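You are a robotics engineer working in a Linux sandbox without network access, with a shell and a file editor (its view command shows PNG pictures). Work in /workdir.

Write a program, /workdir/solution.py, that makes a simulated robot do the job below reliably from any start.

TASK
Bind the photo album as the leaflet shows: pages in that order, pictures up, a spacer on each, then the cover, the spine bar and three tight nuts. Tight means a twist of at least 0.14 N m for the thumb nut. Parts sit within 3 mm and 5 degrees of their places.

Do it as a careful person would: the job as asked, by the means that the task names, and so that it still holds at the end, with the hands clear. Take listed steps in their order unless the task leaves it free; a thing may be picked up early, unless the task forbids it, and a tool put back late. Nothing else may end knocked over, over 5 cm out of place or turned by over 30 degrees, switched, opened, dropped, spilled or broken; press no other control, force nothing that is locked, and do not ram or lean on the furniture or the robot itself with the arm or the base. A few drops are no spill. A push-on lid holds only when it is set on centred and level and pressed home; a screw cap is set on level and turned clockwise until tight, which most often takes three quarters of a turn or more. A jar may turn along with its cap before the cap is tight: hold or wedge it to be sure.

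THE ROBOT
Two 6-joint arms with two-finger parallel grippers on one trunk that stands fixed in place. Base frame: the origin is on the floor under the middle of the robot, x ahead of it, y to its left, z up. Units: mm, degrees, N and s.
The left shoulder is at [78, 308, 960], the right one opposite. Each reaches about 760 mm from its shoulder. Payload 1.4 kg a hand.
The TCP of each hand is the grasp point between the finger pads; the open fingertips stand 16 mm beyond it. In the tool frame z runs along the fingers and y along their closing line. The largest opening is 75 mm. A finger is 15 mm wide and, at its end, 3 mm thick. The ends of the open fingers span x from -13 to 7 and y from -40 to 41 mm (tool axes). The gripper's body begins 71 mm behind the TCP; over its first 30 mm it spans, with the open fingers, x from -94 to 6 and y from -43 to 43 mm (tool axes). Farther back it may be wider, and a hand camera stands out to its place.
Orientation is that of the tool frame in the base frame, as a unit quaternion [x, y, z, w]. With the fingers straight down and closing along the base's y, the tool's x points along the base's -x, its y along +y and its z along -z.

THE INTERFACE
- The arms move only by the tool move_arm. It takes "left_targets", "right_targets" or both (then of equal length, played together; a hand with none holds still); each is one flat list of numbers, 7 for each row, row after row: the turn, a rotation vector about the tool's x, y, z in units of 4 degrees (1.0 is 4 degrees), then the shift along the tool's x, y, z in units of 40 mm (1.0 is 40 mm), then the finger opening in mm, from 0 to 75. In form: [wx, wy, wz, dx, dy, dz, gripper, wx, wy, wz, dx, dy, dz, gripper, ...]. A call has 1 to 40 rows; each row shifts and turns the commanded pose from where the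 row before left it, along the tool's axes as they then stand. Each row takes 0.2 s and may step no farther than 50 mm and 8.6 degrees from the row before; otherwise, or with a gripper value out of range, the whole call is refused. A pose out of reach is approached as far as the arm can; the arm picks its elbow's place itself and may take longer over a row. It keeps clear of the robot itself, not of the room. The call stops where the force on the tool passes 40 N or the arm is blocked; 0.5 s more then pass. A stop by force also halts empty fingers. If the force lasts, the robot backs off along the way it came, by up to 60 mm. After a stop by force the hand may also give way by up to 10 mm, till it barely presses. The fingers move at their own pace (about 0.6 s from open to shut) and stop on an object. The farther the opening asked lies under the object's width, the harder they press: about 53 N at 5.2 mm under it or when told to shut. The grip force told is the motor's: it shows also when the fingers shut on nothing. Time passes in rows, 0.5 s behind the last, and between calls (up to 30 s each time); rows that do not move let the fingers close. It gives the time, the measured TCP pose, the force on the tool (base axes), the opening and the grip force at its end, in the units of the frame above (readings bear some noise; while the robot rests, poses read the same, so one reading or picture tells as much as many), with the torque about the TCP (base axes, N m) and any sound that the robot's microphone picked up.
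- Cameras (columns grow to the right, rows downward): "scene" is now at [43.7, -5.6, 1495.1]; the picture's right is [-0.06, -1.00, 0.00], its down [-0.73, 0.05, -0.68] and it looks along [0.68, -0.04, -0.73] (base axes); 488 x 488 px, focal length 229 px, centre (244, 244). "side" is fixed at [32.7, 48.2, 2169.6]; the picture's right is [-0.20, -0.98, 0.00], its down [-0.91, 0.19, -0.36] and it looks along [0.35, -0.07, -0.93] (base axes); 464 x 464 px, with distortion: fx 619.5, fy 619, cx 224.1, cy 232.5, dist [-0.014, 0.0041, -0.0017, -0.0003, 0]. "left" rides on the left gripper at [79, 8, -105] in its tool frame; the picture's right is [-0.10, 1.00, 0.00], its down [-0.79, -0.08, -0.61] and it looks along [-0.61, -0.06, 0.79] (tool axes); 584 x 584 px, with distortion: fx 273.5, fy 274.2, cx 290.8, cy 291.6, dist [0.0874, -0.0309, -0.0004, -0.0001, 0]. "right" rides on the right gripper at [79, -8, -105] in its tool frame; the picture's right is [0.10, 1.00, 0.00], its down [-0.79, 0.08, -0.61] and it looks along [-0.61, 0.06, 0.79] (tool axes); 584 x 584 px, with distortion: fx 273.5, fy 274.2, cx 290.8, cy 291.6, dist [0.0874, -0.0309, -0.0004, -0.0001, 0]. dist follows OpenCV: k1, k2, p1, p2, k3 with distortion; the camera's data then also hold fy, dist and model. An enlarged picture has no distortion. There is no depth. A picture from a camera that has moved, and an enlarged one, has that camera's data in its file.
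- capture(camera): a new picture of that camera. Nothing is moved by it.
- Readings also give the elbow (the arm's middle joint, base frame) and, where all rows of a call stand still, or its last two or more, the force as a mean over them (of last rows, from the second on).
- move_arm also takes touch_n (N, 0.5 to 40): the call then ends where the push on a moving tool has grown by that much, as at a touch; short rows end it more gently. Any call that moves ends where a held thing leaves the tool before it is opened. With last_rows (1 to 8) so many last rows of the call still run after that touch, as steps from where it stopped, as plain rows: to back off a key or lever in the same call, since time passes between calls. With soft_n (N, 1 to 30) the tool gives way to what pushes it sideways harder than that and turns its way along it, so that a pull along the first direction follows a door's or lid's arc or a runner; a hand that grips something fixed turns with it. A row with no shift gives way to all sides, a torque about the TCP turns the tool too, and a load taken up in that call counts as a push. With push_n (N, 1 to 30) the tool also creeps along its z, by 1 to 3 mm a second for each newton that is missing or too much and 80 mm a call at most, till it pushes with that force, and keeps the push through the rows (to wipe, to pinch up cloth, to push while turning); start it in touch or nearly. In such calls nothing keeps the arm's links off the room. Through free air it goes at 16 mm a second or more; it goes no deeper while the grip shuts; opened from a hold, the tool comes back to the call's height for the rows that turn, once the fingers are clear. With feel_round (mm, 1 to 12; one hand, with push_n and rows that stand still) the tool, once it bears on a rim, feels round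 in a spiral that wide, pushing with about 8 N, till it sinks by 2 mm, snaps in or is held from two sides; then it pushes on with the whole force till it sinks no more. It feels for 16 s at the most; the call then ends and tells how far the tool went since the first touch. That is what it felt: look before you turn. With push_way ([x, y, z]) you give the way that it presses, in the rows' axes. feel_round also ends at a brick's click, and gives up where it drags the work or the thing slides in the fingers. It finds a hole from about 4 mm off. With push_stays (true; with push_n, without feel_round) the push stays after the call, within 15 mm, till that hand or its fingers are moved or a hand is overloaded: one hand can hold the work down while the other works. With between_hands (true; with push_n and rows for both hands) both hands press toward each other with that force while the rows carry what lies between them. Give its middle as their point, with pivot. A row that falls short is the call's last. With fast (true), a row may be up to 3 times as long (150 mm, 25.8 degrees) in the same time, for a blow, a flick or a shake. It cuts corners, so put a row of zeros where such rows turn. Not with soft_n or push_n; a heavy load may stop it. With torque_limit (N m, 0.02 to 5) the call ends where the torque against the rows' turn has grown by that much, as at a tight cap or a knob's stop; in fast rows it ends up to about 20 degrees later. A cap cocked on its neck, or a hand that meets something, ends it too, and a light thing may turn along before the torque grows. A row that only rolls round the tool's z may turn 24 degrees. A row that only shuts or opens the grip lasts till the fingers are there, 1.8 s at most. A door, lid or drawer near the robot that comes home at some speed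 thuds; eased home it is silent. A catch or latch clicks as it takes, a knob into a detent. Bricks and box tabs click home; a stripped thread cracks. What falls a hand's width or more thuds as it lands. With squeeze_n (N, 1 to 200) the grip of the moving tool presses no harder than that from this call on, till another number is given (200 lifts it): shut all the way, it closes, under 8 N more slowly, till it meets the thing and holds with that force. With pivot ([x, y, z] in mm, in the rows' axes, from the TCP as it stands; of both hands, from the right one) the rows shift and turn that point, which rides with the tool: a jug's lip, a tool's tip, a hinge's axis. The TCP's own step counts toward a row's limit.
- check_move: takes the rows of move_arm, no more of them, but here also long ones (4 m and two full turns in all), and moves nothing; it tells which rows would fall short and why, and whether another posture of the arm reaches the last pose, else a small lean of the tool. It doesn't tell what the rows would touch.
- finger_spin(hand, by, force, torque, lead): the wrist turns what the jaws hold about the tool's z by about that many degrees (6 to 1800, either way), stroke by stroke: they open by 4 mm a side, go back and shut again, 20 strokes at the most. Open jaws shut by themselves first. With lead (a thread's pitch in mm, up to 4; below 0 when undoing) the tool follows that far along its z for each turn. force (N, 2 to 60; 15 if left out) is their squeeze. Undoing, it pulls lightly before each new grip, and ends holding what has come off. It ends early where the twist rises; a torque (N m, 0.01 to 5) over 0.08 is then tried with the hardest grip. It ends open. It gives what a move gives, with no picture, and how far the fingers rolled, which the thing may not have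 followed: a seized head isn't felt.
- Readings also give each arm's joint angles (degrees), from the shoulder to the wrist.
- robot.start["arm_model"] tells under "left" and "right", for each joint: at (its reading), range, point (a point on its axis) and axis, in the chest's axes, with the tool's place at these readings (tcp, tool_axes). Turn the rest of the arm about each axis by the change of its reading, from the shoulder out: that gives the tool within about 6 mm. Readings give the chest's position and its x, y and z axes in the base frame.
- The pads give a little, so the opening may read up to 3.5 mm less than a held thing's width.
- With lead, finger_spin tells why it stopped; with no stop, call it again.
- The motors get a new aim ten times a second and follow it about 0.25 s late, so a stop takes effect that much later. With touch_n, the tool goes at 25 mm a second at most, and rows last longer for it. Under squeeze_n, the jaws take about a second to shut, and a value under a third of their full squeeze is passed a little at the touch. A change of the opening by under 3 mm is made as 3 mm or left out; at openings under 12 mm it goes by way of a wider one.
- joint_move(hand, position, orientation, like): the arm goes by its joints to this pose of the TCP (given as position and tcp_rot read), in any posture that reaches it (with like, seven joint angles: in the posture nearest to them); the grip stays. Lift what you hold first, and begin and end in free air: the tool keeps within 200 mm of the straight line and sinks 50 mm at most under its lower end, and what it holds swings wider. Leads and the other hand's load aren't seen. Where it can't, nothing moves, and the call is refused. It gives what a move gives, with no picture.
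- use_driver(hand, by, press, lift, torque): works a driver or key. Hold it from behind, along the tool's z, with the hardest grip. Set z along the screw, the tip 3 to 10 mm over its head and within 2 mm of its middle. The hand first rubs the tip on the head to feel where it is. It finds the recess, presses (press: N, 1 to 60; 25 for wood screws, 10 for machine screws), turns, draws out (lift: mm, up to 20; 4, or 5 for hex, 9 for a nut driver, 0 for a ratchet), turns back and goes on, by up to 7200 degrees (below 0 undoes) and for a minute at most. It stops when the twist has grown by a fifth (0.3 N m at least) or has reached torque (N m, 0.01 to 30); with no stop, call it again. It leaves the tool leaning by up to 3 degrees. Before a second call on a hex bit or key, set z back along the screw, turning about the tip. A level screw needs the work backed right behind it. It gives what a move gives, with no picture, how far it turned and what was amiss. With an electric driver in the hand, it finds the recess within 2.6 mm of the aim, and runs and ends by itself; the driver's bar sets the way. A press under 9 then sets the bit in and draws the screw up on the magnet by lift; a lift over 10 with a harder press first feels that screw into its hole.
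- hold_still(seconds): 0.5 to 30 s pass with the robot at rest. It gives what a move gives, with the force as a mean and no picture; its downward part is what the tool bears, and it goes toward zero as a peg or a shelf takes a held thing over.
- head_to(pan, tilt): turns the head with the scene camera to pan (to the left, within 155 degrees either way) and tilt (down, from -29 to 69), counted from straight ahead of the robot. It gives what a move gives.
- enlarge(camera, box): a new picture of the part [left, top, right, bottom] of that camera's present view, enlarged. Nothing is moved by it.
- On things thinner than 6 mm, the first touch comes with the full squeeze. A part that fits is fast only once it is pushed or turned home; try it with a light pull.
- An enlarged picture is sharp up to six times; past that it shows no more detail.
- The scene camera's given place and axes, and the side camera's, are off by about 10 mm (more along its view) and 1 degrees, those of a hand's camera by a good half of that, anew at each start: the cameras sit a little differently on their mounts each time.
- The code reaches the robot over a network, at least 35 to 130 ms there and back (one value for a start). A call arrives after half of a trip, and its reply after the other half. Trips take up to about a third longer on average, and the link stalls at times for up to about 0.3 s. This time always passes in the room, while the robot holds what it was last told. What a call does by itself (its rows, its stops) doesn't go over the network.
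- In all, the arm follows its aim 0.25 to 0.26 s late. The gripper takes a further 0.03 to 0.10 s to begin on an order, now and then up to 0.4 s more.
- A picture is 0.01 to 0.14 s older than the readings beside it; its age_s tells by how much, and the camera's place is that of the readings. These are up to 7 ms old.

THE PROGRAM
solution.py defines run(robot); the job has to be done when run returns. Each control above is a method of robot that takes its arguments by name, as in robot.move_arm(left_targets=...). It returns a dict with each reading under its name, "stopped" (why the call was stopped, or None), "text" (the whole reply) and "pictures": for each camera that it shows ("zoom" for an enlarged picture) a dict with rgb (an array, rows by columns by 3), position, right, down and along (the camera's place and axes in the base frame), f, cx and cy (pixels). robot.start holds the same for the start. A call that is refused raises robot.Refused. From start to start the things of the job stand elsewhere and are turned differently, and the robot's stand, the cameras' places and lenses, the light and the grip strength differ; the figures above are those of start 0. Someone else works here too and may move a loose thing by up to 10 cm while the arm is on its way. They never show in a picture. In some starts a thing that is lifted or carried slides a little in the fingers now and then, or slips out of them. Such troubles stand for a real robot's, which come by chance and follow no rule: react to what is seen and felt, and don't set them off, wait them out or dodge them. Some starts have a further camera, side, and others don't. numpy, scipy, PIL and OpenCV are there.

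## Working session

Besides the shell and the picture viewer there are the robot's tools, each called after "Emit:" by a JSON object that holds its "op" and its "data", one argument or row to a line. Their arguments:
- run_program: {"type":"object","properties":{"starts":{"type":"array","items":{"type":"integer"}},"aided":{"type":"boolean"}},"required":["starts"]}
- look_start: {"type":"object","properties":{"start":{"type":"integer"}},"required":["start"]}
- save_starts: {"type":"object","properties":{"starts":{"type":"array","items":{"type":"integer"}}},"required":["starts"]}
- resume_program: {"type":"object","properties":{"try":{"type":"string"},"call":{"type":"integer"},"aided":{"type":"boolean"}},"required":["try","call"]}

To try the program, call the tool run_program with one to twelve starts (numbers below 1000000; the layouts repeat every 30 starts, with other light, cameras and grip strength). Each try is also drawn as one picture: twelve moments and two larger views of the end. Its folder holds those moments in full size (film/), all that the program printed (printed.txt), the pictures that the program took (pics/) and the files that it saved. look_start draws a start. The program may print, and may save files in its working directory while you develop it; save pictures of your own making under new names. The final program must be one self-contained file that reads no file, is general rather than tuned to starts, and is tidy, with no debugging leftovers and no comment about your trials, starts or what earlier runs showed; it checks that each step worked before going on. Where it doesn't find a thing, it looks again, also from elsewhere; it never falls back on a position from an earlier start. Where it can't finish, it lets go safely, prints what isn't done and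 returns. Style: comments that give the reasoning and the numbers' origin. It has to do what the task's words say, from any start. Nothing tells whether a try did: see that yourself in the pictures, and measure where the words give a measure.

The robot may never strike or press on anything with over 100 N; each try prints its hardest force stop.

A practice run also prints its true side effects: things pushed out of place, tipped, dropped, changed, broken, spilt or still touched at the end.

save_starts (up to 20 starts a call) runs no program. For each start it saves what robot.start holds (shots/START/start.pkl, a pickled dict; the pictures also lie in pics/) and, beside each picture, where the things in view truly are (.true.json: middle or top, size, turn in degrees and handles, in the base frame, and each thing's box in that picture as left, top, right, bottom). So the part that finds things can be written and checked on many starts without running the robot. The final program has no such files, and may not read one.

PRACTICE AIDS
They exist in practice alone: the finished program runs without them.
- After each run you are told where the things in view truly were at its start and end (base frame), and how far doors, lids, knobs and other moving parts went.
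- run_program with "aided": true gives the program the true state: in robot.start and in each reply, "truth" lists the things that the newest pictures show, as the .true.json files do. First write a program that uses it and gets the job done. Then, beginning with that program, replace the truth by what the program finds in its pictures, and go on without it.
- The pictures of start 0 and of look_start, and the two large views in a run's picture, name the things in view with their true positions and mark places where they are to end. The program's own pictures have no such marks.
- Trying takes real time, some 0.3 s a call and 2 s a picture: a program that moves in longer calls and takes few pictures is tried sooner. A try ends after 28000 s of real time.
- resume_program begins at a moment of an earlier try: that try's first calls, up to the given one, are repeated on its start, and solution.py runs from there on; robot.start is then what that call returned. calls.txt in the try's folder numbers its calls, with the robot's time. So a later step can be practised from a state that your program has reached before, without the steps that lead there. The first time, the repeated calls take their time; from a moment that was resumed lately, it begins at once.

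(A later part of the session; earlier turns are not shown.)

```bash
cd /workdir; cat src/h_stack.py
```

```text
# ---------------------------------------------------------------- stacking
# The left hand puts all parts on the posts. From the front no hand gets low enough, as the wrist
# would meet the robot's base plate; so it comes from the left and holds a sheet by its side edge.
# The right hand draws each sheet from the rack by its fore-edge and hands it over.

FORE_EDGE = shift(-121, -50, 2.5) @ turn(z=-26) @ axes(X_AXIS, UP)
SIDEWAYS = axes(X_AXIS, -UP)                    # the left hand on a sheet, but for its place and heading
MEETING = shift(600, 0, 1080) @ turn(z=46)      # in the base frame; both arms are far from their limits


class Way(NamedTuple):
    """How a part goes down the posts: the hand's pose on it, its own slant, and the opening that lets it go."""
    grip: np.ndarray
    slant: np.ndarray
    opening: float
    retreat: np.ndarray      # the hand's last move, in the tool's axes

    def at(self, height):
        """The part's pose with its lowest hole at this height."""
        return shift(z=height - apply(self.slant, POSTS)[:, 2].min()) @ self.slant


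def ways(part):
    """The ways to hold a part, the plainest first; a slant spares the arm, but narrows the holes."""
    if part.shape in STRIPS:
        # By the long edges, with the fingertips between the rails. The holes are 1.3 mm wider than the
        # posts, and half of that is left at a slant of 10 degrees for a spacer and of 5 for the bar.
        rolls = [(0, 0), (0, 5), (4, 7), (8, 8), (10, 10)] if part.shape is SPACER else [(0, 0), (5, 1), (10, 2), (13, 3), (15, 4)]
        return [Way(shift(0, -24, part.thickness + 8) @ turn(z=90) @ turn(x=roll) @ leaning(lean),
                    turn(y=-slant) @ turn(z=180), 33, shift(z=-45)) for roll, slant in rolls for lean in (35, 42)]
    slants = [(0, 2), (4, 2), (4, 3), (6, 3.5)] + [(9, 3.5), (12, 4)] * (part.shape is PAGE)
    return [Way(shift(x, 77, 2.5) @ turn(z=swing) @ SIDEWAYS, turn(x=roll) @ turn(y=tilt), 14, shift(z=-35))
            for tilt, roll in slants for x in (-35, -24) for swing in (-66, -72, -78)]


def best_way(bench, part):
    """The plainest way that keeps the left arm well within its limits and off the things round it."""
    arm = bench.left
    clearance = bench.surroundings(arm, but=[part])

    def merit(way):
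        low = way.at(np.clip(bench.height + 12, 25, TIP - 9)) @ way.grip
        q = arm.posture(low)
        postures = [q] + [arm.solve(T, q) for T in (way.at(TIP + 28) @ way.grip, low @ way.retreat)]
        tight = [q]
        if part.shape in STRIPS:
            tight.append(arm.posture(part.T @ way.grip))
            postures += [tight[1], arm.posture(shift(z=50) @ part.T @ way.grip)]
        ease = min(AMPLE, *map(arm.ease, postures))
        return ease if ease < 0 else min(ease, *(clearance(q, way.opening) + 6 for q in tight))

    way = max(ways(part), key=merit)
    log('way', part.name, way.grip[:3, 3], rotvec(inv(turn(z=90) @ leaning(0))[:3, :3] @ way.grip[:3, :3]) if part.shape in STRIPS else round(heading(way.grip)), rotvec((way.slant @ turn(z=180 * (part.shape in STRIPS)))[:3, :3]), round(merit(way), 1))  # dev
    return way


def grasp(arm, part, grip, approach, squeeze):
    """Brings the open fingers along a straight approach to their place on a part, and shuts them."""
    target = part.T @ grip
    target = shift(z=max(TABLE - apply(target, (4, 0, 16))[2], 0)) @ target      # the fingertips stay over the table
    near = shift(*approach * 0.55) @ target
    arm.line(near)
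    arm.home_in(near, within=1.5)
    arm.line(target, step=8)
    arm.home_in(target, within=1.2)
    log('at grasp', offset(target, arm.hand), arm.force)  # dev
    arm.shut(squeeze)
    log('shut', arm.opening, arm.reply[arm.side + '_grip_force'], offset(target, arm.hand), arm.force)  # dev
    if not arm.grips(part):
        raise Trouble(f'the {arm.side} hand has missed the {part.name}')


def fetch(bench, arm, part, grip):
    """Takes a sheet out of the rack, or a strip off the rails."""
    sheet = part.shape not in STRIPS
    approach = -50 * (part.T @ grip)[:3, 2] if sheet else 50 * UP
    arm.grip = 26.0 if sheet else 37.0      # well clear of the part and of its neighbours
    neighbours = [other for other in bench.parts if other not in bench.stack and gap(other.T, part.T)[0] < 100]
    bench.travel(arm, shift(*approach) @ part.T @ grip)
    view = bench.look(arm, part.skin, margin=40)
    bench.locate([view], neighbours, arm.doubt() + doubt(0.5, 3), centre=arm.hand[:3, 3], rounds=2)
    if bench.locate([view], [part], doubt(0.4, 1), wider=doubt(2, 5)) < (0.22 if sheet else 0.45):
        raise Trouble(f'the {part.name} is not where it was')
    # A sheet hangs far out of the fingers and needs their full grip; a strip of card would buckle under it.
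    grasp(arm, part, grip, approach, 200 if sheet else 15)
    arm.take(part)
    if sheet:
        # Up past the dividers, then swung forward in its own plane till it is over the other sheets' tabs.
        swung = part.T @ motion(np.r_[0, 0, -40, 0, 0, 0], grip[:3, 3])
        rise = PAGE_TOPS + 35 - apply(swung, part.shape.skin())[:, 2].min()
        arm.line(shift(-30, 0, 70) @ arm.hand, shift(-60, 0, rise) @ swung @ inv(part.in_hand), step=10)
    else:
        arm.line(shift(*approach) @ arm.hand, step=10)
    log('lifted', arm.opening, arm.force)  # dev


def hand_over(bench, part):
    """Passes a sheet from the right hand to the left one, each finding it in a picture first."""
    giver, taker, grip = bench.right, bench.left, part.way.grip
    bench.travel(giver, giver.base @ MEETING @ inv(part.in_hand))
    scene = bench.look(points=part.skin, margin=30)
    bench.locate([scene], [part], giver.doubt() + doubt((1, 1, 3), 3), giver.hand[:3, 3], rounds=3, wider=doubt((4, 4, 12), 14))
    approach = -50 * (part.T @ grip)[:3, 2]
    taker.grip = 30.0
    bench.travel(taker, shift(*approach) @ part.T @ grip)
    giver.refresh()
    own = bench.look(taker, part.skin, margin=10)
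    if bench.locate([own], [part], taker.doubt() + doubt(0.4, 2), taker.hand[:3, 3], rounds=2, wider=doubt(2, 10)) < SEEN:
        raise Trouble(f'the left camera does not make out the {part.name}')
    grasp(taker, part, grip, approach, 200)
    taker.take(part)
    giver.open(30)
    taker.refresh()
    giver.line(giver.hand @ shift(z=-50))
    bench.park(giver)


def measure(bench, arm, degrees, mm):
    """Measures the held part against the jig, with the hand's camera and the head's at once."""
    part, strip = arm.held, arm.held.shape in STRIPS
    if strip:
        spread, wider = doubt(degrees, mm), doubt(4 * degrees, 4 * mm)
    else:
        # The pads fix a sheet's plane within 0.3 mm and 0.3 degrees; it can only have slid and turned in that.
        grip = inv(part.in_hand)
        part.in_hand = inv(shift(*grip[:2, 3], 2.7) @ turn(z=heading(grip @ inv(SIDEWAYS))) @ SIDEWAYS)
        spread, wider = (doubt((0.3, 0.3, k * degrees), (k * mm, k * mm, 0.35), part.T) for k in (1, 4))
    own = bench.look(arm, np.vstack([JIG.skin(), part.skin]), margin=5)
    bench.fix(arm, own)
    scene = bench.look(points=part.skin, margin=25)
    if bench.locate([own] if strip else [own, scene], [part], spread, arm.hand[:3, 3], rounds=2, wider=wider) < SEEN:
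        raise Trouble(f'the {part.name} cannot be made out in the hand')
    if strip:
        # The hand's camera looks along a strip, so only the head's can tell how far it has slid lengthwise.
        bench.locate([scene], [part], doubt(0.2, (0.2, 2.5, 0.8)), rounds=2)


def on_posts(part):
    """Whether all three holes are round posts, below their chamfers."""
    holes = apply(part.T, POSTS)
    return -5 < holes[:, 2].max() < TIP - 2.5 and cdist(holes[:, :2], POSTS[:, :2]).min(1).max() < 3.5


def work_in(arm, part, error):
    """Bears lightly on the posts' tips and steers the holes over them until all three have sunk in.

    The arm gives about 4 mm to a newton, so an aim 5 mm too deep is a light push, under which the
    part still slides on the tips. The aim wanders, by more and more times the measurement's error."""
    push = np.zeros(6)
    arm.rebase()
    for k in range(16):
        heights = apply(part.T, POSTS)[:, 2]
        log('   in', k, offset(part.way.at(heights.min()), part.T), heights, arm.force)  # dev
        if heights.max() < TIP - 4:
            return
        place = part.way.at(min(heights.min(), TIP) - 5)
        wander = error * np.sqrt(k) * np.array([0, 0, 0, np.cos(2.4 * k), np.sin(2.4 * k), 0])
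        if k:
            push += (offset(part.T, place) + wander) * (0, 0, 0.7, 0.9, 0.9, 0)
            push = np.clip(push, -8, 8) * (1, 1, 0.9, 1, 1, 1)
        arm.line(motion(push, place[:3, 3]) @ place @ inv(part.in_hand), step=20)


def thread(bench, part):
    """Brings the part in the left hand down over the posts and lets it go."""
    arm, way = bench.left, part.way

    def hand(height):
        return way.at(height) @ inv(part.in_hand)

    def report(tag):  # dev
        log(tag, 'holes', (apply(part.T, POSTS) - apply(way.at(0), POSTS) * (1, 1, 0)).ravel(), 'F', arm.force, 'q', arm.q.round(), 'open', arm.opening)  # dev

    bench.travel(arm, hand(TIP + 28))
    measure(bench, arm, 1.5, 3)
    report('high')  # dev
    for error in (0.25, 0.5, 0.75):
        # On a steady way down no joint turns back, so their friction keeps its sense.
        for height in (16, 8):
            arm.rebase()
            arm.line(hand(TIP + height), step=20)
        measure(bench, arm, 0.4, 1)
        report('hover')  # dev
        if apply(part.T, POSTS)[:, 2].min() > TIP + 5:
            arm.rebase()
            arm.line(hand(TIP + 3), step=20)
        work_in(arm, part, error)
        measure(bench, arm, 1, 2)
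        report('seen')  # dev
        if on_posts(part):
            break
        arm.line(shift(z=20) @ arm.hand, hand(TIP + 25), step=6)
    else:
        raise Trouble(f'the {part.name} does not go on the posts')
    # The part is let go as low as the fingers and the arm allow, and slides down the rest.
    clearance, height = bench.surroundings(arm, but=[part]), apply(part.T, POSTS)[:, 2].min()
    while height > bench.height + 4:
        q = arm.solve(hand(height - 2))
        if min(arm.margin(q), arm.margin(arm.solve(hand(height - 2) @ way.retreat))) < 2 or clearance(q, way.opening) < 2:
            break
        height -= 2
    arm.line(hand(height), step=7)
    report('low %d' % height)  # dev
    arm.open(way.opening)
    part.T = shift(z=bench.height)
    arm.line(arm.hand @ way.retreat, step=8)


def press_home(bench, part):
    """Pushes a part that hangs on the posts down, with the shut fingers between the posts on its high side."""
    spot = max(apply(part.T, POSTS[::2] / 2 + part.thickness * UP), key=lambda point: point[2])
    reach = best_reach(bench, bench.arms, part, spot, [SCREWING])
    if reach.merit < 0:
        raise Trouble(f'the {part.name} hangs on the posts')
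    arm = reach.arm
    arm.grip = 0.0
    bench.travel(arm, reach.posture)
    bench.fix(arm, bench.look(arm, JIG.skin()))
    for height in (spot[2] + 10, bench.height - 12, spot[2] + 45):      # 12 mm too deep is a push of about 3 N
        arm.line(shift(*spot[:2], height) @ turn(z=reach.angle) @ SCREWING, step=6)
    bench.park(arm)


def spine_colours(bench, height):
    """What the head sees on this level of the spine, beside and between the posts."""
    points = [(x, s * y, height) for x in (-7, 6) for y in (14, 29, 44, 70, 78) for s in (-1, 1)]
    view = bench.look(points=points)
    return sample(view.log, view.px(points))


def see_home(bench, part):
    """Makes sure that the part lies flat on the stack, and counts it to that."""
    for margin in (25, 40, 15):
        part.T = shift(z=bench.height)
        view, spread = bench.look(points=part.skin, margin=margin), doubt((2, 2, 0.4), (0.4, 0.4, 4))
        if bench.locate([view], [part], spread, part.T[:3, 3], rounds=2, wider=16 * spread) < 0.4:
            continue
        log('placed', part.name, apply(part.T, POSTS)[:, 2] - bench.height)  # dev
        # From above, heights are measured within 4 mm; a part jams only with one end 10 mm high or more.
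        if apply(part.T, POSTS)[:, 2].max() > bench.height + 6:
            press_home(bench, part)
            continue
        # The outline could be that of the part beneath; but each part changes the spine's colour by 0.6 or more.
        change = np.linalg.norm(spine_colours(bench, bench.height + part.thickness) - part.beneath, axis=1)
        log('  change', np.percentile(change, 15))  # dev
        if np.percentile(change, 15) > 0.35:
            part.T = shift(z=bench.height)
            return bench.stack.append(part)
    part.T = part.home
    raise Trouble(f'the {part.name} does not lie on the stack')


def stack(bench, part, again):
    """Puts a part on the posts; after a mishap it goes on from wherever the part then is."""
    left, right = bench.arms
    if not again:
        part.beneath = spine_colours(bench, bench.height)
    if part not in (left.held, right.held) and not on_posts(part):
        if again:
            seek_part(bench, part)
        part.way = best_way(bench, part)
        if part.shape in STRIPS:
            fetch(bench, left, part, part.way.grip)
        else:
            fetch(bench, right, part, FORE_EDGE)
    if right.held:
        hand_over(bench, part)
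    if left.held:
        thread(bench, part)
    bench.park(left)
    see_home(bench, part)
```

```bash
cd /workdir; cat src/i_nuts.py
```

```text
# ---------------------------------------------------------------- the nuts
# No hand can stand upright over the posts, so it leans and goes round the nut, stroke by stroke.

def nut_grip(lean, roll=0, pad=(-1, 0, 12)):
    """The hand's pose on a nut, with the point `pad` between the fingers in the middle of its head."""
    return shift(z=10) @ leaning(lean) @ turn(z=roll) @ inv(shift(*pad))


# At this lean the fingers' far edge is upright and clears the other nuts; their tips stay 4 mm over the bar.
SCREWING = nut_grip(40, pad=(-0.5, 0, 13))
# With the camera on top, the fingertips reach under the album's fore-edge; a roll spares the wrist.
CARRYING = [SCREWING, nut_grip(20), nut_grip(0), nut_grip(0, 180), nut_grip(20, 180), nut_grip(30, 180),
            *(nut_grip(lean, roll, (3, 0, 14)) for lean in (30, 37) for roll in (180, 165, 195, 150, 210)),
            *(shift(z=1) @ nut_grip(lean, roll, (3, 0, 14)) for lean in (25, 30, 35) for roll in (30, -30))]
ASTRIDE = 30.0      # the opening that leaves 5 mm on either side of a nut
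PITCH = 1.0         # a nut meets the thread 4 mm under the post's tip and is home six turns later
# The knurl makes the torque ripple, so a stroke ends when the nut has only about 70 % of the limit.
TWIST = 0.3         # N m: 0.14 with half as much again to spare; the full grip slips at about 0.4
STEADY = 70.0       # degrees; over so short a stroke the arm is nowhere stretched


class Reach(NamedTuple):
    """A way for a hand to a nut that stands on a level face."""
    merit: float
    arm: Arm = None
    grip: np.ndarray = None
    angle: float = 0.0               # the hand's heading
    approach: np.ndarray = None      # from the nut to where the hand begins its straight way
    posture: np.ndarray = None       # the joint angles there


def best_reach(bench, arms, nut, place, grips):
    """The plainest way to a nut at a place that keeps within the arm's limits and off other things."""
    best = Reach(-99.0)
    rooms = {arm: bench.surroundings(arm, but=[nut]) for arm in arms}
    for grip, arm in itertools.product(grips, arms):
        hands = {angle: shift(*place) @ turn(z=angle) @ grip for angle in range(-165, 181, 15)}
        postures = {angle: arm.posture(hand) for angle, hand in hands.items()}
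        for angle, q in sorted(postures.items(), key=lambda item: -arm.ease(item[1])):
            for approach in (45 * UP, rot((0, 0, angle)) @ (-45, 0, 10)):
                if min(arm.ease(q), AMPLE) <= best.merit:
                    break
                path = arm.trace([shift(*approach * s) @ hands[angle] for s in (0, 0.2, 0.45, 0.7, 1)], q)
                merit = path and min(AMPLE, *(min(arm.ease(q), 2 * rooms[arm](q, ASTRIDE) + 5) for q in path))
                if path and merit > best.merit:
                    best = Reach(merit, arm, grip, angle, approach, path[-1])
        if best.merit >= AMPLE:
            break
    return best


def by_the_jig(nut):
    x, y, _ = nut.T[:3, 3]
    return -175 < x < 60 and abs(y) < 135


def see_nut(bench, arm, nut, spread, loose=False):
    """Measures a nut at the fingers in an enlarged picture; if the jig hides it, the last measurement stands."""
    if hidden(nut.middle[None], (arm.hand @ arm.mount)[:3, 3], bench.things(but=[nut]), np.zeros((0, 4)))[0] and nut.T[2, 3] < 0:
        return
    view = bench.look(arm, nut.middle, margin=25 if loose else 18)
    if bench.locate([view], [nut], spread, rounds=2, wider=16 * spread if loose else None) < 0.4:
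        raise Trouble('a nut is not where it should be')


def go_before(bench, nut, reach, opening):
    """Brings a hand to where its straight way to a nut begins, and measures the nut from there."""
    arm = reach.arm
    arm.grip = opening
    bench.travel(arm, reach.posture)
    if by_the_jig(nut):
        bench.fix(arm, bench.look(arm, JIG.skin()))
    # The nut's heading means nothing, so it is counted as the hand's.
    nut.T = shift(*nut.T[:3, 3]) @ turn(z=reach.angle)
    see_nut(bench, arm, nut, doubt((0.3, 0.3, 0.01), (4, 4, 2)), loose=True)


def raking(side, x, y):
    """The hand on its side and wide open, with the corner of its lower fingertip just over the table.

    That finger's straight edge faces one of the jig's legs, toward which y counts; it lies just flat
    enough to pass under the pages' tabs, as a flatter one would bring the wrist too low."""
    return shift(x, side * y, TABLE + 4) @ leaning(58) @ turn(z=90 * side) @ shift(-6.7, 40.8 * side, -13.2)


def roll_out(bench, nut):
    """Brings a nut out from deep under the album, where no finger gets behind it or round it.

    A finger pushes it aside to one of the jig's legs and rolls it along that, stroke by stroke."""
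    deepest, leg = -93.0, 72.8 - nut.width      # the finger's x at the jig's block, and its y at a nut by the leg
    best = Reach(-99.0)
    for arm, side in itertools.product(bench.arms, (1, -1)):
        room, beside = bench.surroundings(arm, but=[nut]), side * nut.T[1, 3] - 13
        way = [raking(side, x, y) for x, y in ((-160, beside), (-125, beside), (deepest - 3, beside), (deepest - 3, leg), (-165, leg))]
        q = arm.posture(way[0])
        path = arm.margin(q) > 0 and arm.trace(way, q)
        merit = path and min(AMPLE, *(min(arm.ease(q), 2 * room(q, 75) + 5) for q in path))
        if path: log('rake', nut.T[:3, 3], arm.side, round(merit, 1), side, [round(arm.ease(q)) for q in path], [round(room(q, 75)) for q in path])  # dev
        if path and merit > best.merit:
            best, toward = Reach(merit, arm, posture=q), side
    if best.merit < -3:
        raise Trouble('a nut is out of reach')
    arm, rake = best.arm, functools.partial(raking, toward)
    go_before(bench, nut, best, 75.0)
    x, y = nut.T[:2, 3] * (1, toward)
    while x > -143:
        past = min(deepest - x, 16)
        arm.line(rake(x + past - 12, y - 13), step=8)
        arm.home_in(rake(x + past, y - 13), within=1.5, tries=3)
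        # Aimed 5 mm too far, the finger presses with 1 or 2 N; the nut rolls half as far as it is drawn back.
        arm.line(rake(x + past, leg + 5), rake(x - past, leg + 5), rake(x - past, leg - 4), step=4)
        x, y = x - 0.8 * past, leg + nut.width / 2
    arm.line(rake(-165, leg - 4), step=8)
    nut.T = shift(-146, toward * 69, TABLE)      # it has rolled round the leg's end
    see_nut(bench, arm, nut, doubt(0.01, (3, 3, 1)), loose=True)
    bench.park(arm)


def pick_nut(bench, nut, reach):
    arm = reach.arm
    go_before(bench, nut, reach, ASTRIDE)
    grasp(arm, nut, reach.grip, reach.approach, 20)
    arm.take(nut)
    arm.line(shift(z=4) @ arm.hand, shift(*reach.approach) @ arm.hand, step=8)
    bench.locate([bench.look(arm, nut.middle, margin=18)], [nut], doubt((1, 1, 0.01), 3), rounds=2)
    log('nut lifted', arm.opening, inv(nut.in_hand)[:3, 3])  # dev


def relay(bench, nut, takers):
    """Puts a nut down where each of these arms can take it with the grip for screwing."""
    reach = best_reach(bench, bench.arms, nut, nut.T[:3, 3], CARRYING)
    if reach.merit < 0 and -140 < nut.T[0, 3] < -80 and abs(nut.T[1, 3]) < 70:
        roll_out(bench, nut)
        reach = best_reach(bench, bench.arms, nut, nut.T[:3, 3], CARRYING)
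    if reach.merit < -3:
        raise Trouble('a nut is out of reach')
    others = np.array([other.middle for other in bench.loose_nuts if other is not nut]).reshape(-1, 3)
    places = [np.array([x, y, TABLE]) for x in range(-290, -189, 25) for y in range(-125, 176, 25)]
    middle = apply(reach.arm.base, (330, 0, 0))[:2]      # both arms reach best straight before the robot
    best, goal = Reach(-99.0), None
    for place in sorted(places, key=lambda place: np.linalg.norm(place[:2] - middle)):
        if best.merit < AMPLE and (np.linalg.norm(others - place, axis=1) > 55).all():
            down = best_reach(bench, [reach.arm], nut, place, [reach.grip])
            merit = min(down.merit + 4 * (reach.grip is not SCREWING), AMPLE)
            for arm in takers:
                merit = merit if merit <= best.merit else min(merit, best_reach(bench, [arm], nut, place, [SCREWING]).merit)
            if merit > best.merit:
                best, goal = down._replace(merit=merit), place
    log('relay', nut.T[:3, 3], reach.arm.side, round(reach.merit, 1), reach.angle, [reach.grip is g for g in CARRYING].index(True), reach.approach, '->', goal, round(best.merit, 1), best.angle)  # dev
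    if best.merit < -3:
        raise Trouble('there is no place to put a nut down')
    pick_nut(bench, nut, reach)
    arm, down = reach.arm, shift(*goal) @ turn(z=best.angle) @ inv(nut.in_hand)
    bench.travel(arm, shift(*best.approach) @ down)
    # The aim lies 2 mm deep, which on this soft arm is no more than a touch.
    arm.line(shift(z=5) @ down, shift(z=-2) @ down, step=6)
    arm.open(ASTRIDE)
    nut.T = shift(*goal)
    arm.line(shift(*best.approach) @ arm.hand, step=8)
    bench.park(arm)
    spread = doubt(0.01, (3, 3, 0.1))
    if bench.locate([bench.look(points=nut.middle, margin=35)], [nut], spread, rounds=2, wider=9 * spread) < 0.35:
        raise Trouble('a nut is not where it was put')


def clear_nuts(bench):
    """Finds the nuts, and moves those that stand by the jig out of the way of the hand and the pages."""
    seek_nuts(bench)
    for nut in filter(by_the_jig, bench.loose_nuts):
        relay(bench, nut, bench.arms)


def fetch_nut(bench, arm):
    """Picks up the loose nut that an arm reaches best; one that it reaches badly is first brought nearer."""
    reach, nut = max(((best_reach(bench, [arm], nut, nut.T[:3, 3], [SCREWING]), nut) for nut in bench.loose_nuts),
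                     key=lambda item: item[0].merit)
    log('fetch nut', arm.side, nut.T[:3, 3], round(reach.merit, 1), reach.angle)  # dev
    if reach.merit < 5:
        relay(bench, nut, [arm])
        reach = best_reach(bench, [arm], nut, nut.T[:3, 3], [SCREWING])
    pick_nut(bench, nut, reach)


def best_sweep(bench, post, nut, span):
    """The arm that reaches farthest round this post, and the first and last heading of its strokes, at most `span` apart.

    They lie in the middle of its range, where it is least stretched and steadiest."""
    sweeps = []
    for arm in bench.arms:
        room = bench.surroundings(arm, but=[nut])

        def fits(angle):
            low, high = (arm.posture(shift(*post + z * UP) @ turn(z=angle) @ SCREWING) for z in (bench.height, TIP + 10))
            return min(arm.ease(low), arm.ease(high)) > 5 and room(low, ASTRIDE) > 0

        for good, angles in itertools.groupby(range(130, -131, -5), fits):
            sweeps += [(arm, list(angles))] if good else []
    log('sweeps', [(a.side, s[0], s[-1]) for a, s in sweeps])  # dev
    arm, angles = max(sweeps, key=lambda sweep: len(sweep[1]), default=(None, []))
    if len(angles) < 6:
        raise Trouble('no arm reaches over a post')
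    spare = max(angles[0] - angles[-1] - span, 0) / 2
    return arm, angles[0] - spare, angles[-1] + spare


def fix_on_posts(bench, arm):
    """Tells the hand's place by the posts' ends; from half way through a sweep its camera sees all three."""
    view = bench.look(arm, np.vstack([POSTS + 35 * UP, POSTS + 60 * UP]), margin=15)
    marks = list(bench.marks.values())
    # Bare ends have so few edges that they also fit 2 mm off; the spine bar gives a first hold on them.
    if all(mark.shape is POST_END for mark in marks) and bench.fix(arm, view, marks + bench.stack[-1:], 0.5, doubt(0.25, 1.7)):
        bench.fix(arm, view, marks)
    elif not bench.fix(arm, view, marks, slack=doubt(0.15, 1.5)):
        raise Trouble(f'the {arm.side} camera does not make out the posts')


def put_on(bench, arm, post, angle):
    """Sets the held nut on a post, where it sinks by 4 mm before the threads meet."""
    nut = arm.held

    def over(height, ahead=0.0, twist=0.0):
        return shift(*post + (TIP + height) * UP) @ turn(z=angle) @ shift(x=ahead) @ turn(z=twist) @ inv(nut.in_hand)

    def measure_nut(loose=False):
        fix_on_posts(bench, arm)
        see_nut(bench, arm, nut, doubt((1, 1, 0.01), 1.5), loose)
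        log('  nut at', rot((0, 0, -angle)) @ (nut.T[:3, 3] - post), rotvec(rot((0, 0, -angle)) @ nut.T[:3, :3]))  # dev

    bench.travel(arm, over(22))
    measure_nut(loose=True)
    # The fingers centre the nut crosswise; what is in doubt is its place along the camera's view.
    for ahead in (0, 0, 1, -1, 2, -2):
        for height in (12, 7):
            arm.rebase()
            arm.line(over(height, ahead), step=20)
        measure_nut()
        for height in (2.5, -5):
            arm.rebase()
            arm.line(over(height, ahead), step=20)
        log('peck', ahead, rot((0, 0, -angle)) @ (nut.T[:3, 3] - post), arm.force)  # dev
        # A twist back and forth under a light push lets the nut slide down the chamfer.
        arm.line(over(-7, ahead, 7), over(-8, ahead), step=20)
        measure_nut()
        if nut.T[2, 3] < TIP - 2.5 and np.linalg.norm(nut.T[:2, 3] - post[:2]) < 2.5:
            return
        arm.line(shift(z=14) @ arm.hand, step=7)
    raise Trouble('a nut does not go on its post')


def come_to(bench, arm, nut, angle):
    """Brings the open fingers down round a nut that is on its post."""
    arm.grip, nut.T = ASTRIDE, shift(*nut.T[:3, 3]) @ turn(z=angle)
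    bench.travel(arm, shift(z=30) @ nut.T @ SCREWING)
    fix_on_posts(bench, arm)
    see_nut(bench, arm, nut, doubt(0.01, (1, 1, 2)))
    arm.line(nut.T @ SCREWING, step=8)
    truth(bench, arm, nut)  # dev


def go_round(arm, base, angle, **options):
    """Carries the hand to a heading, round the upright axis of a nut whose base is at this point."""
    grip = inv(arm.held.in_hand) if arm.held else SCREWING
    start = heading(arm.hand @ inv(grip))
    angles = np.linspace(start, angle, int(abs(angle - start) / 7.8) + 2)[1:]
    return arm.line(*(shift(*base) @ turn(z=a) @ grip for a in angles), step=40, spin=7.9, **options)


def take_hold(bench, arm, nut, first, last, bias, look):
    """Swings the open fingers back to the first heading and grips the nut on its post anew; tells how often they missed.

    A stretched arm answers small corrections by chance, but ends the same swing at the same spot
    each time. So what it misses by is added to `bias`, and after a wide miss it swings again."""
    for attempt in range(6):
        if attempt:
            go_round(arm, nut.T[:3, 3] + bias, last)
        go_round(arm, nut.T[:3, 3] + bias, first)
        nut.T = shift(*nut.T[:3, 3]) @ turn(z=first)
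        if look or attempt > 1:
            see_nut(bench, arm, nut, doubt(0.01, (1, 1, 1.5)))
        miss = offset(arm.hand, nut.T @ SCREWING)[3:]
        log('  miss', miss, 'bias', bias)  # dev
        bias += np.clip(0.8 * miss, -4, 4)
        if abs(miss).max() < 1.8 + 0.3 * attempt:
            # The pads slip at about 0.007 N m for each newton: gently while the nut should run free, then firmly.
            arm.shut(20 if nut.turns < 5.2 else 200)
            log('  shut', offset(arm.hand, nut.T @ SCREWING)[3:], arm.opening)  # dev
            if arm.grips(nut) and offset(nut.T @ SCREWING, arm.hand)[5] < 3:
                arm.take(nut)
                return attempt
            log('  MISGRIP', arm.opening)  # dev
            arm.open(ASTRIDE)
    raise Trouble('a nut cannot be gripped on its post')


def screw_down(bench, arm, nut, first, last):
    """Turns a nut clockwise, stroke by stroke, until it has twice withstood the twist and is seen to be home."""
    stops, bias = 0, np.zeros(3)
    for stroke in range(int(10 * 360 / min(first - last, STEADY))):
        misses = 0 if arm.held else take_hold(bench, arm, nut, first, last, bias, look=stroke % 4 == 1)
        base, begin = nut.T[:3, 3].copy(), heading(nut.T)
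        # After more turns than the thread has, the pads are slipping under the limit, so it is lowered.
        limit = TWIST if nut.turns < 7.7 else 0.8 * TWIST
        # The hand bears down a little, so that the thread takes and the album isn't lifted.
        stops = stops + 1 if go_round(arm, base - 2 * UP, last, torque_limit=limit) else 0
        turns = (begin - heading(nut.T)) / 360
        nut.turns += turns
        log('stroke', stroke, 'stops', stops, 'turned', round(turns * 360), round(nut.turns, 2), base, arm.force, arm.torque, arm.opening, arm.reply[arm.side + '_grip_force'])  # dev
        arm.open(ASTRIDE)
        nut.T = shift(*base - turns * PITCH * UP)
        if stops: truth(bench, arm, nut)  # dev
        if misses > 1 and first - last > STEADY + 10:
            first, last = first - 8, last + 6
        if stops >= 2:
            go_round(arm, nut.T[:3, 3] + bias, (first + last) / 2)
            fix_on_posts(bench, arm)
            see_nut(bench, arm, nut, doubt(0.01, 1.5))
            log('  nut at', nut.T[:3, 3])  # dev
            if nut.T[2, 3] < bench.height + 0.5:
                return
    raise Trouble('a nut does not get tight')


def look_at_post(bench, k):
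    """After a mishap: notes whether a nut is on the post with the number k; the loose ones have to be sought anew."""
    nut = bench.mounted.pop(k, None) or Part('nut', NUT, None)
    bench.parts = [part for part in bench.parts if part not in bench.loose_nuts]
    bench.marks[k] = Part('post', POST_END, shift(*POSTS[k] + bench.height * UP))
    nut.T = shift(*POSTS[k] + (bench.height + max(5 - nut.turns * PITCH, -1)) * UP)
    if bench.locate([bench.look(points=nut.middle, margin=30)], [nut], doubt(0.01, (0.7, 0.7, 2)), rounds=2) > SEEN:
        bench.parts.append(nut)
        bench.mounted[k] = nut
        del bench.marks[k]


def fasten(bench, k, again):
    """Screws a nut tight on the post with the number k, or tightens the one there; tells by how many degrees it was turned."""
    log('=== NUT', k, 'clock', bench.left.reply['clock'], 'call', _CALLS[0])  # dev
    if again:
        look_at_post(bench, k)
    post, nut = POSTS[k], bench.mounted.get(k)
    arm, first, last = best_sweep(bench, post, nut, STEADY if nut else 2 * STEADY)
    middle = (first + last) / 2
    log('fasten', k, arm.side, first, last)  # dev
    if nut:
        come_to(bench, arm, nut, middle)
    else:
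        if not bench.loose_nuts:
            seek_nuts(bench)
        fetch_nut(bench, arm)
        put_on(bench, arm, post, middle)
        nut = bench.mounted[k] = arm.held
    bench.marks.pop(k, None)
    before = nut.turns
    screw_down(bench, arm, nut, first, last)
    # A tight nut has pressed the stack together by about 1 mm.
    bench.marks[k], nut.T = nut, shift(*post + (bench.height - 1) * UP)
    arm.line(shift(z=30) @ arm.hand, step=8)
    bench.park(arm)
    return 360 * (nut.turns - before)
```

```bash
cd /workdir; cat src/j_run.py; ./lg 045_start211 | grep -B6 TROUBLE | cut -c1-220 | tail -70
```

```text
# ---------------------------------------------------------------- the job

def back_off(bench, arm):
    """Draws a hand out from among the things: a load straight up, and empty fingers the way they came."""
    if not arm.held:
        arm.open(max(arm.opening, 26 if arm.opening < 10 else ASTRIDE))
    clearance, way = bench.surroundings(arm), UP if arm.held else -arm.hand[:3, 2]
    for _ in range(8):
        farther = shift(*20 * way) @ arm.hand
        if clearance(arm.goal) > 20 or arm.margin(arm.solve(farther)) < 1:
            break
        arm.line(farther, step=8)


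def lay_down(bench, arm):
    """Lays what a hand holds on a free part of the table, as flat as the arm allows."""
    part, clearance = arm.held, bench.surroundings(arm)
    grip = inv(part.in_hand)
    level_axis = unit(np.cross(UP, grip[:3, 2]))
    for tilt, x, y, angle in itertools.product((0, 25, 45), (-240, -290, -190), range(-150, 301, 75), range(-180, 180, 30)):
        T = turn(z=angle) @ turn(*tilt * level_axis)
        T = shift(x, y) @ shift(*-apply(T, part.shape.skin()).mean(0) * (1, 1, 0)) @ T
        lowest = apply(T, np.vstack([part.shape.skin(), apply(grip, (4, 0, 16))]))[:, 2].min()
        hand = shift(z=TABLE + 4 - lowest) @ T @ grip
        q = arm.posture(hand)
        if arm.margin(q) > 3 and clearance(q) > 0 and arm.trace([shift(z=40) @ hand], q):
            bench.travel(arm, arm.solve(shift(z=40) @ hand, q))
            arm.line(shift(z=-4) @ hand, step=8)
            break
    arm.open(arm.opening + 10)
    back_off(bench, arm)


def withdraw(bench, keep=()):
    """After a mishap: draws the hands clear and parks them; a hand with a part of a shape to keep only backs off."""
    for arm in sorted(bench.arms, key=lambda arm: arm.held is not None):
        if arm.held in bench.mounted.values():
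            arm.held = None
        if abs(arm.goal - arm.parked).max() > 1 or arm.held:
            back_off(bench, arm)
        if arm.held and arm.held.shape not in keep:
            lay_down(bench, arm)
        if not arm.held:
            bench.park(arm)


def persist(bench, step):
    """Does step(again); after a mishap the hands draw back and it is taken up again, three times at most."""
    for attempt in range(4):
        try:
            if attempt:
                withdraw(bench, keep=(PAGE, COVER, *STRIPS))
            return step(attempt > 0)
        except Trouble as trouble:
            log('TROUBLE', traceback.format_exc())  # dev
            dump('trouble', bench.look())  # dev
            if attempt == 3:
                raise
            print(f'Trying again: {trouble}.')


def bind(bench, to_do):
    """Does the job, and strikes from the list what is done."""
    order = survey(bench)
    to_do[:1] = [f'{part.name} ({k + 1} of {len(order)} parts)' for k, part in enumerate(order)]
    for arm in bench.arms:
        persist(bench, lambda again: calibrate(bench, arm))
    checkpoint('ready', bench, order)  # dev
    try:
        persist(bench, lambda again: clear_nuts(bench))
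    except Trouble as trouble:
        print(f'Going on, though {trouble}.')
        withdraw(bench)
    checkpoint('p0', bench, order)  # dev
    for part in order:
        log('=== PART', len(bench.stack), part.name, 'clock', bench.left.reply['clock'], 'call', _CALLS[0])  # dev
        persist(bench, functools.partial(stack, bench, part))
        checkpoint('p%d' % len(bench.stack), bench, order)  # dev
        to_do.pop(0)
    bench.fixtures['tabs'] = Part('tabs', TABS, np.eye(4))
    bench.marks = {k: Part('post', POST_END, shift(*post + bench.height * UP)) for k, post in enumerate(POSTS)}
    # The outer nuts come first, so that the bar lies level.
    steps = [functools.partial(fasten, bench, k) for k in (0, 2, 1)]
    for step in steps:
        persist(bench, step)
        checkpoint('n%d' % (5 - len(to_do)), bench, order)  # dev
        to_do.pop(0)
    # Each nut that is turned takes load off the others, so all are gone over until none gives way.
    # On a tight nut, two strokes turn the soft wrist and the pads by up to 50 degrees.
    for _ in range(4):
        if max([persist(bench, step) for step in steps]) < 55:
            break
    else:
        raise Trouble('the nuts keep giving way')
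    verify(bench)  # dev
    dump('end', bench.look(points=JIG.skin(), margin=30), [p.thing for p in bench.mounted.values()])  # dev


def run(robot):
    bench = Bench(robot)
    to_do = ['all parts', 'the right nut', 'the left nut', 'the middle nut', 'the last check of the nuts']
    try:
        bind(bench, to_do)
        print('The album is bound.')
    except (Trouble, robot.Refused) as trouble:
        print(f'Giving up, as {trouble}. Not done: {", ".join(to_do)}.')
        if bench.fixtures:
            with contextlib.suppress(Trouble, robot.Refused):
                withdraw(bench)
CHECKPOINT p14 call 669 real 1379
=== NUT 0 clock 830.1 call 669
sweeps [('left', 0, -85), ('right', 115, -65)]
fasten 0 right 95.0 -45.0
fetch nut right [-189.51   24.8   -40.  ] 8.0 75
  locate nut [0.14] [ 0.01 -0.    0.    0.22 -0.75 -0.13] [0.3  0.3  0.01 0.3  1.83 1.21] #237
TROUBLE Traceback (most recent call last):
--
=== NUT 1 clock 1417.8 call 945
sweeps [('left', 20, -95), ('right', 115, -50)]
fasten 1 right 102.5 -37.5
fetch nut right [-286.14  284.5   -40.  ] 5.5 90
TEXT 946 move_arm ["right hand out of reach, approached as far as the arm can: row 40 (row 40: the arm would meet the robot's body; short by 6.0 mm and 1.0 degrees)"]
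  locate nut [0.21] [ 0.01  0.01  0.    1.94 -0.43  0.61] [0.29 0.29 0.01 0.17 1.36 0.95] #281
TROUBLE Traceback (most recent call last):
--
fasten 1 right 102.5 -37.5
nuts [(array([-286.,  284.]), np.float64(0.54))]
  locate nut [0.56] [ 0.    0.    0.   -0.21  0.5  -0.  ] [0.01 0.01 0.01 0.23 0.25 0.1 ] #284
NUTS [array([  0., -58.,  40.]), array([ 0., 58., 40.]), array([-286.21,  284.5 ,  -40.  ])]
fetch nut right [-286.21  284.5   -40.  ] 5.5 90
  locate nut [0.2] [ 0.    0.02  0.    1.83 -0.1   0.36] [0.3  0.29 0.01 0.17 1.38 0.98] #285
TROUBLE Traceback (most recent call last):
--
fasten 1 right 102.5 -37.5
nuts [(array([-286.,  284.]), np.float64(0.54))]
  locate nut [0.54] [ 0.    0.    0.   -0.3   0.54 -0.  ] [0.01 0.01 0.01 0.24 0.26 0.1 ] #288
NUTS [array([  0., -58.,  40.]), array([ 0., 58., 40.]), array([-286.3 ,  284.54,  -40.  ])]
fetch nut right [-286.3   284.54  -40.  ] 5.4 90
  locate nut [0.22] [ 0.01  0.01  0.    2.13 -0.34  0.75] [0.29 0.29 0.01 0.18 1.34 0.95] #289
TROUBLE Traceback (most recent call last):
--
fasten 1 right 102.5 -37.5
nuts [(array([-286.,  284.]), np.float64(0.55))]
  locate nut [0.57] [ 0.    0.    0.   -0.26  0.56 -0.  ] [0.01 0.01 0.01 0.23 0.25 0.1 ] #292
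NUTS [array([  0., -58.,  40.]), array([ 0., 58., 40.]), array([-286.26,  284.56,  -40.  ])]
fetch nut right [-286.26  284.56  -40.  ] 5.5 90
  locate nut [0.21] [ 0.02  0.01  0.    2.22 -0.76  0.91] [0.3  0.29 0.01 0.18 1.37 0.95] #293
TROUBLE Traceback (most recent call last):
```

```bash
cd /workdir; rm -f v/m.png; python sh.py 045_start211 500 3 281 285 289 -281 -285 284; cat sh.py; cat src/f_bench.py
```

```text
"""sh.py RUN size cols n1 n2 ... : overlays of dumped views -> v/m.png ; negative n = without overlay"""
exec(open('/workdir/off.py').read())
ims=[]
for n in map(int,sys.argv[4:]):
    v,th=dview(sys.argv[1],abs(n)); im=draw(v,th if n>0 else [],2,gain=min(2.2,215/np.percentile(v.rgb,99)))
    cv2.putText(im,str(abs(n)),(8,40),0,1.3,(255,255,0),3); ims.append(im)
save('m',ims,int(sys.argv[3]),int(sys.argv[2]))
# ---------------------------------------------------------------- the bench

SEEN = 0.3      # a fit to a thing that is there finds more than this share of its edges, and chance less


class Camera:
    def __init__(self, robot, name):
        self.robot, self.name = robot, name
        self.lens = View(robot.start['pictures'][name], np.eye(4))

    def view(self, T, points=None, margin=15.0):
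        """A new picture from the pose T; with points, enlarged to show them and `margin` mm around."""
        if points is None:
            return View(self.robot.capture(camera=self.name)['pictures'][self.name], T)
        size, points = self.lens.size, apply(inv(T), np.atleast_2d(points))
        pad = (margin * self.lens.f[0] / np.linalg.norm(points, axis=1))[:, None]
        u = self.lens.px(points)
        low, high = np.clip((u - pad).min(0), 0, size), np.clip((u + pad).max(0), 0, size)
        half = max((high - low).max() / 2, size / 14)
        middle = np.clip((low + high) / 2, half, size - half)
        box = [float(v) for v in (*(middle - half), *(middle + half))]
        return View(self.robot.enlarge(camera=self.name, box=box)['pictures']['zoom'], T)


class Bench:
    """The robot and all that it knows of the things before it."""

    def __init__(self, robot):
        self.robot = robot
        self.left, self.right = self.arms = Arm(robot, 'left'), Arm(robot, 'right')
        self.cameras = {name: Camera(robot, name) for name in ('scene', 'left', 'right')}
        self.head = np.eye(4)      # the scene camera's pose; the head keeps still between surveys
        self.fixtures = {}         # what stays where it is, by name
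        self.parts = []            # what is to be moved
        self.stack = []            # the parts that are on the posts, from the bottom up
        self.mounted = {}          # the nuts that are on the posts, by the post's number
        self.marks = {}            # each post's bare end or tight nut, by which a hand's camera tells where it is

    def other(self, arm):
        return self.right if arm is self.left else self.left

    @property
    def height(self):
        """The top of the stack at the posts."""
        return sum(part.thickness for part in self.stack)

    @property
    def loose_nuts(self):
        return [part for part in self.parts if part.shape is NUT and part not in self.mounted.values()]

    def things(self, but=()):
        return [part.thing for part in (*self.fixtures.values(), *self.parts) if part not in but]

    # ---- looking

    def look(self, arm=None, points=None, margin=15.0):
        """A view of an arm's camera, or of the scene camera, that knows what may be in its way."""
        if arm:
            arm.refresh()
            view = self.cameras[arm.side].view(arm.hand @ arm.mount, points, margin)
        else:
            view = self.cameras['scene'].view(self.head, points, margin)
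        view.screens = self.things()
        view.balls = np.vstack([one.balls(seen_by_own=one is arm) for one in self.arms])
        return view

    def fix(self, arm, view, marks=(), trust=1.0, slack=0.0, guesses=0):
        """Learns from the jig, or from marks, in a view of the arm's camera where the hand truly is; tells whether it could."""
        hand, spread, marks = arm.hand, arm.doubt() + slack, marks or [self.fixtures['jig']]
        view.screens = self.things(but=marks)
        rounds = 1 + (spread[3, 3] > 2) + (spread[0, 0] > 1)
        for guess in (np.zeros(6), *np.random.default_rng(0).multivariate_normal(np.zeros(6), spread, guesses)):
            fit = align([view], [mark.thing for mark in marks], hand[:3, 3], spread, rounds, guess)
            if fit.quality > 0.4:
                break
        log('  fix', arm.side, round(fit.quality, 2), offset(hand, inv(fit.move) @ hand), np.diag(fit.spread) ** .5)  # dev
        dump('fix', view, [(m.shape, fit.move @ m.T) for m in marks])  # dev
        if fit.quality > 0.4:
            arm.learn(inv(fit.move) @ hand, fit.spread / trust ** 2)
            carry([view], arm.hand @ inv(hand))
        view.screens = self.things()
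        return fit.quality > 0.4

    def locate(self, views, parts, spread, centre=None, rounds=1, wider=None):
        """Corrects the poses of parts, as one rigid body, if the views show them; gives the fit's quality.

        A loose part may have slid or been shifted: unless it fits well, it is sought with a wider doubt too."""
        for view in views:
            view.screens = self.things(but=parts)
        things = [part.thing for part in parts]
        centre = np.mean([part.middle for part in parts], 0) if centre is None else centre
        fit = align(views, things, centre, spread, rounds)
        if wider is not None and fit.quality < 0.65:
            farther = align(views, things, centre, wider, rounds + 2)
            if farther.quality > fit.quality + 0.1: log('  FARTHER', fit.quality, farther.quality)  # dev
            fit = farther if farther.quality > fit.quality + 0.1 else fit
        log('  locate', parts[0].name, np.array(fit.qualities), offset(shift(*centre), fit.move @ shift(*centre)), np.diag(fit.spread) ** .5)  # dev
        for view in views: dump('loc', view, [(p.shape, fit.move @ p.T) for p in parts])  # dev
        if fit.quality > SEEN:
            for part in parts:
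                part.T = fit.move @ part.T
            for arm in self.arms:
                if arm.held in parts:
                    arm.take(arm.held)
        return fit.quality

    # ---- moving

    def surroundings(self, arm, but=()):
        """Gives a function that tells how far the arm, at given joint angles, keeps from everything."""
        boxes = [(inv(T), spans) for shape, T in self.things([arm.held, *but]) for spans in shape.boxes]
        frames, spans = map(np.array, zip(*boxes))
        other = self.other(arm).balls()
        load = apply(arm.held.in_hand, arm.held.shape.skin()) if arm.held not in (None, *but) else np.zeros((0, 3))

        def clearance(q, opening=None):
            balls = np.vstack([arm.balls(q, opening), np.c_[apply(arm.links(q)[0], load), np.ones(len(load))]])
            P = balls[:, :3] @ frames[:, :3, :3].transpose(0, 2, 1) + frames[:, None, :3, 3]
            outside = np.maximum(spans[:, None, :, 0] - P, P - spans[:, None, :, 1])
            to_boxes = np.linalg.norm(np.maximum(outside, 0), axis=2) + np.minimum(outside.max(2), 0)
            to_arm = cdist(other[:, :3], balls[:, :3]) - other[:, 3:] - 10
            return (np.minimum(to_boxes.min(0), to_arm.min(0)) - balls[:, 3]).min()

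        return clearance

    def route(self, arm, goal):
        """A short path of joint angles to a goal; but for its ends it keeps 25 mm from everything, or else 9."""
        clearance = self.surroundings(arm)
        ends = [(q, clearance(q)) for q in (arm.goal, goal)]

        def distance(a, b):      # roughly how far any point of the hand travels, in mm
            return np.linalg.norm((a - b) * (9, 9, 7, 4, 4, 2.5))

        def spare(q, wanted):
            return clearance(q) - min(wanted, *(c - 1 + 0.004 * wanted * distance(q, end) for end, c in ends))

        @functools.cache
        def free(a, b, wanted):
            a, b, s = np.array(a), np.array(b), 0.0
            while s < 1:
                room = spare(a + s * (b - a), wanted)
                if room < 0:
                    return False
                s += max(room, 8) / max(distance(a, b), 1)
            return True

        random = np.random.default_rng(0)
        low, high = arm.chain.low + 4, arm.chain.high - 4
        # Among close things an end is best left or reached from above.
        rise, descent = (arm.trace([shift(-15, 0, 80) @ arm.links(q)[0]], q) or [] for q, _ in ends)
        paths = []
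        for head, tail in itertools.product(([arm.goal], [arm.goal, *rise]), ([goal], [*descent, goal])):
            paths.append(head + tail)
            for _ in range(400):
                shares = np.sort(random.uniform(size=random.integers(1, 3)))
                vias = [head[-1] + s * (tail[0] - head[-1]) + random.normal(size=6) * random.uniform(3, 30) for s in shares]
                paths.append([*head, *np.clip(vias, low, high), *tail])
        paths.sort(key=lambda path: sum(map(distance, path, path[1:])))
        for wanted, path in itertools.product((25, 9), paths):
            # The last leg fails most often, so it is tried first.
            if all(free(tuple(b), tuple(a), wanted) for a, b in reversed(list(itertools.pairwise(path)))):
                return path[1:]
        raise Trouble(f'the {arm.side} arm finds no free way')

    def travel(self, arm, goal):
        """Brings the hand round all things to a pose, or the arm to given joint angles."""
        goal = arm.posture(goal) if np.ndim(goal) == 2 else np.asarray(goal, float)
        if arm.margin(goal) < 0:
            raise Trouble(f'the {arm.side} arm cannot reach far enough')
        arm.follow(self.route(arm, goal))

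    def park(self, arm):
        """Takes an arm out of the scene camera's view of the table."""
        if abs(arm.goal - arm.parked).max() > 1:
            self.travel(arm, arm.parked)
```

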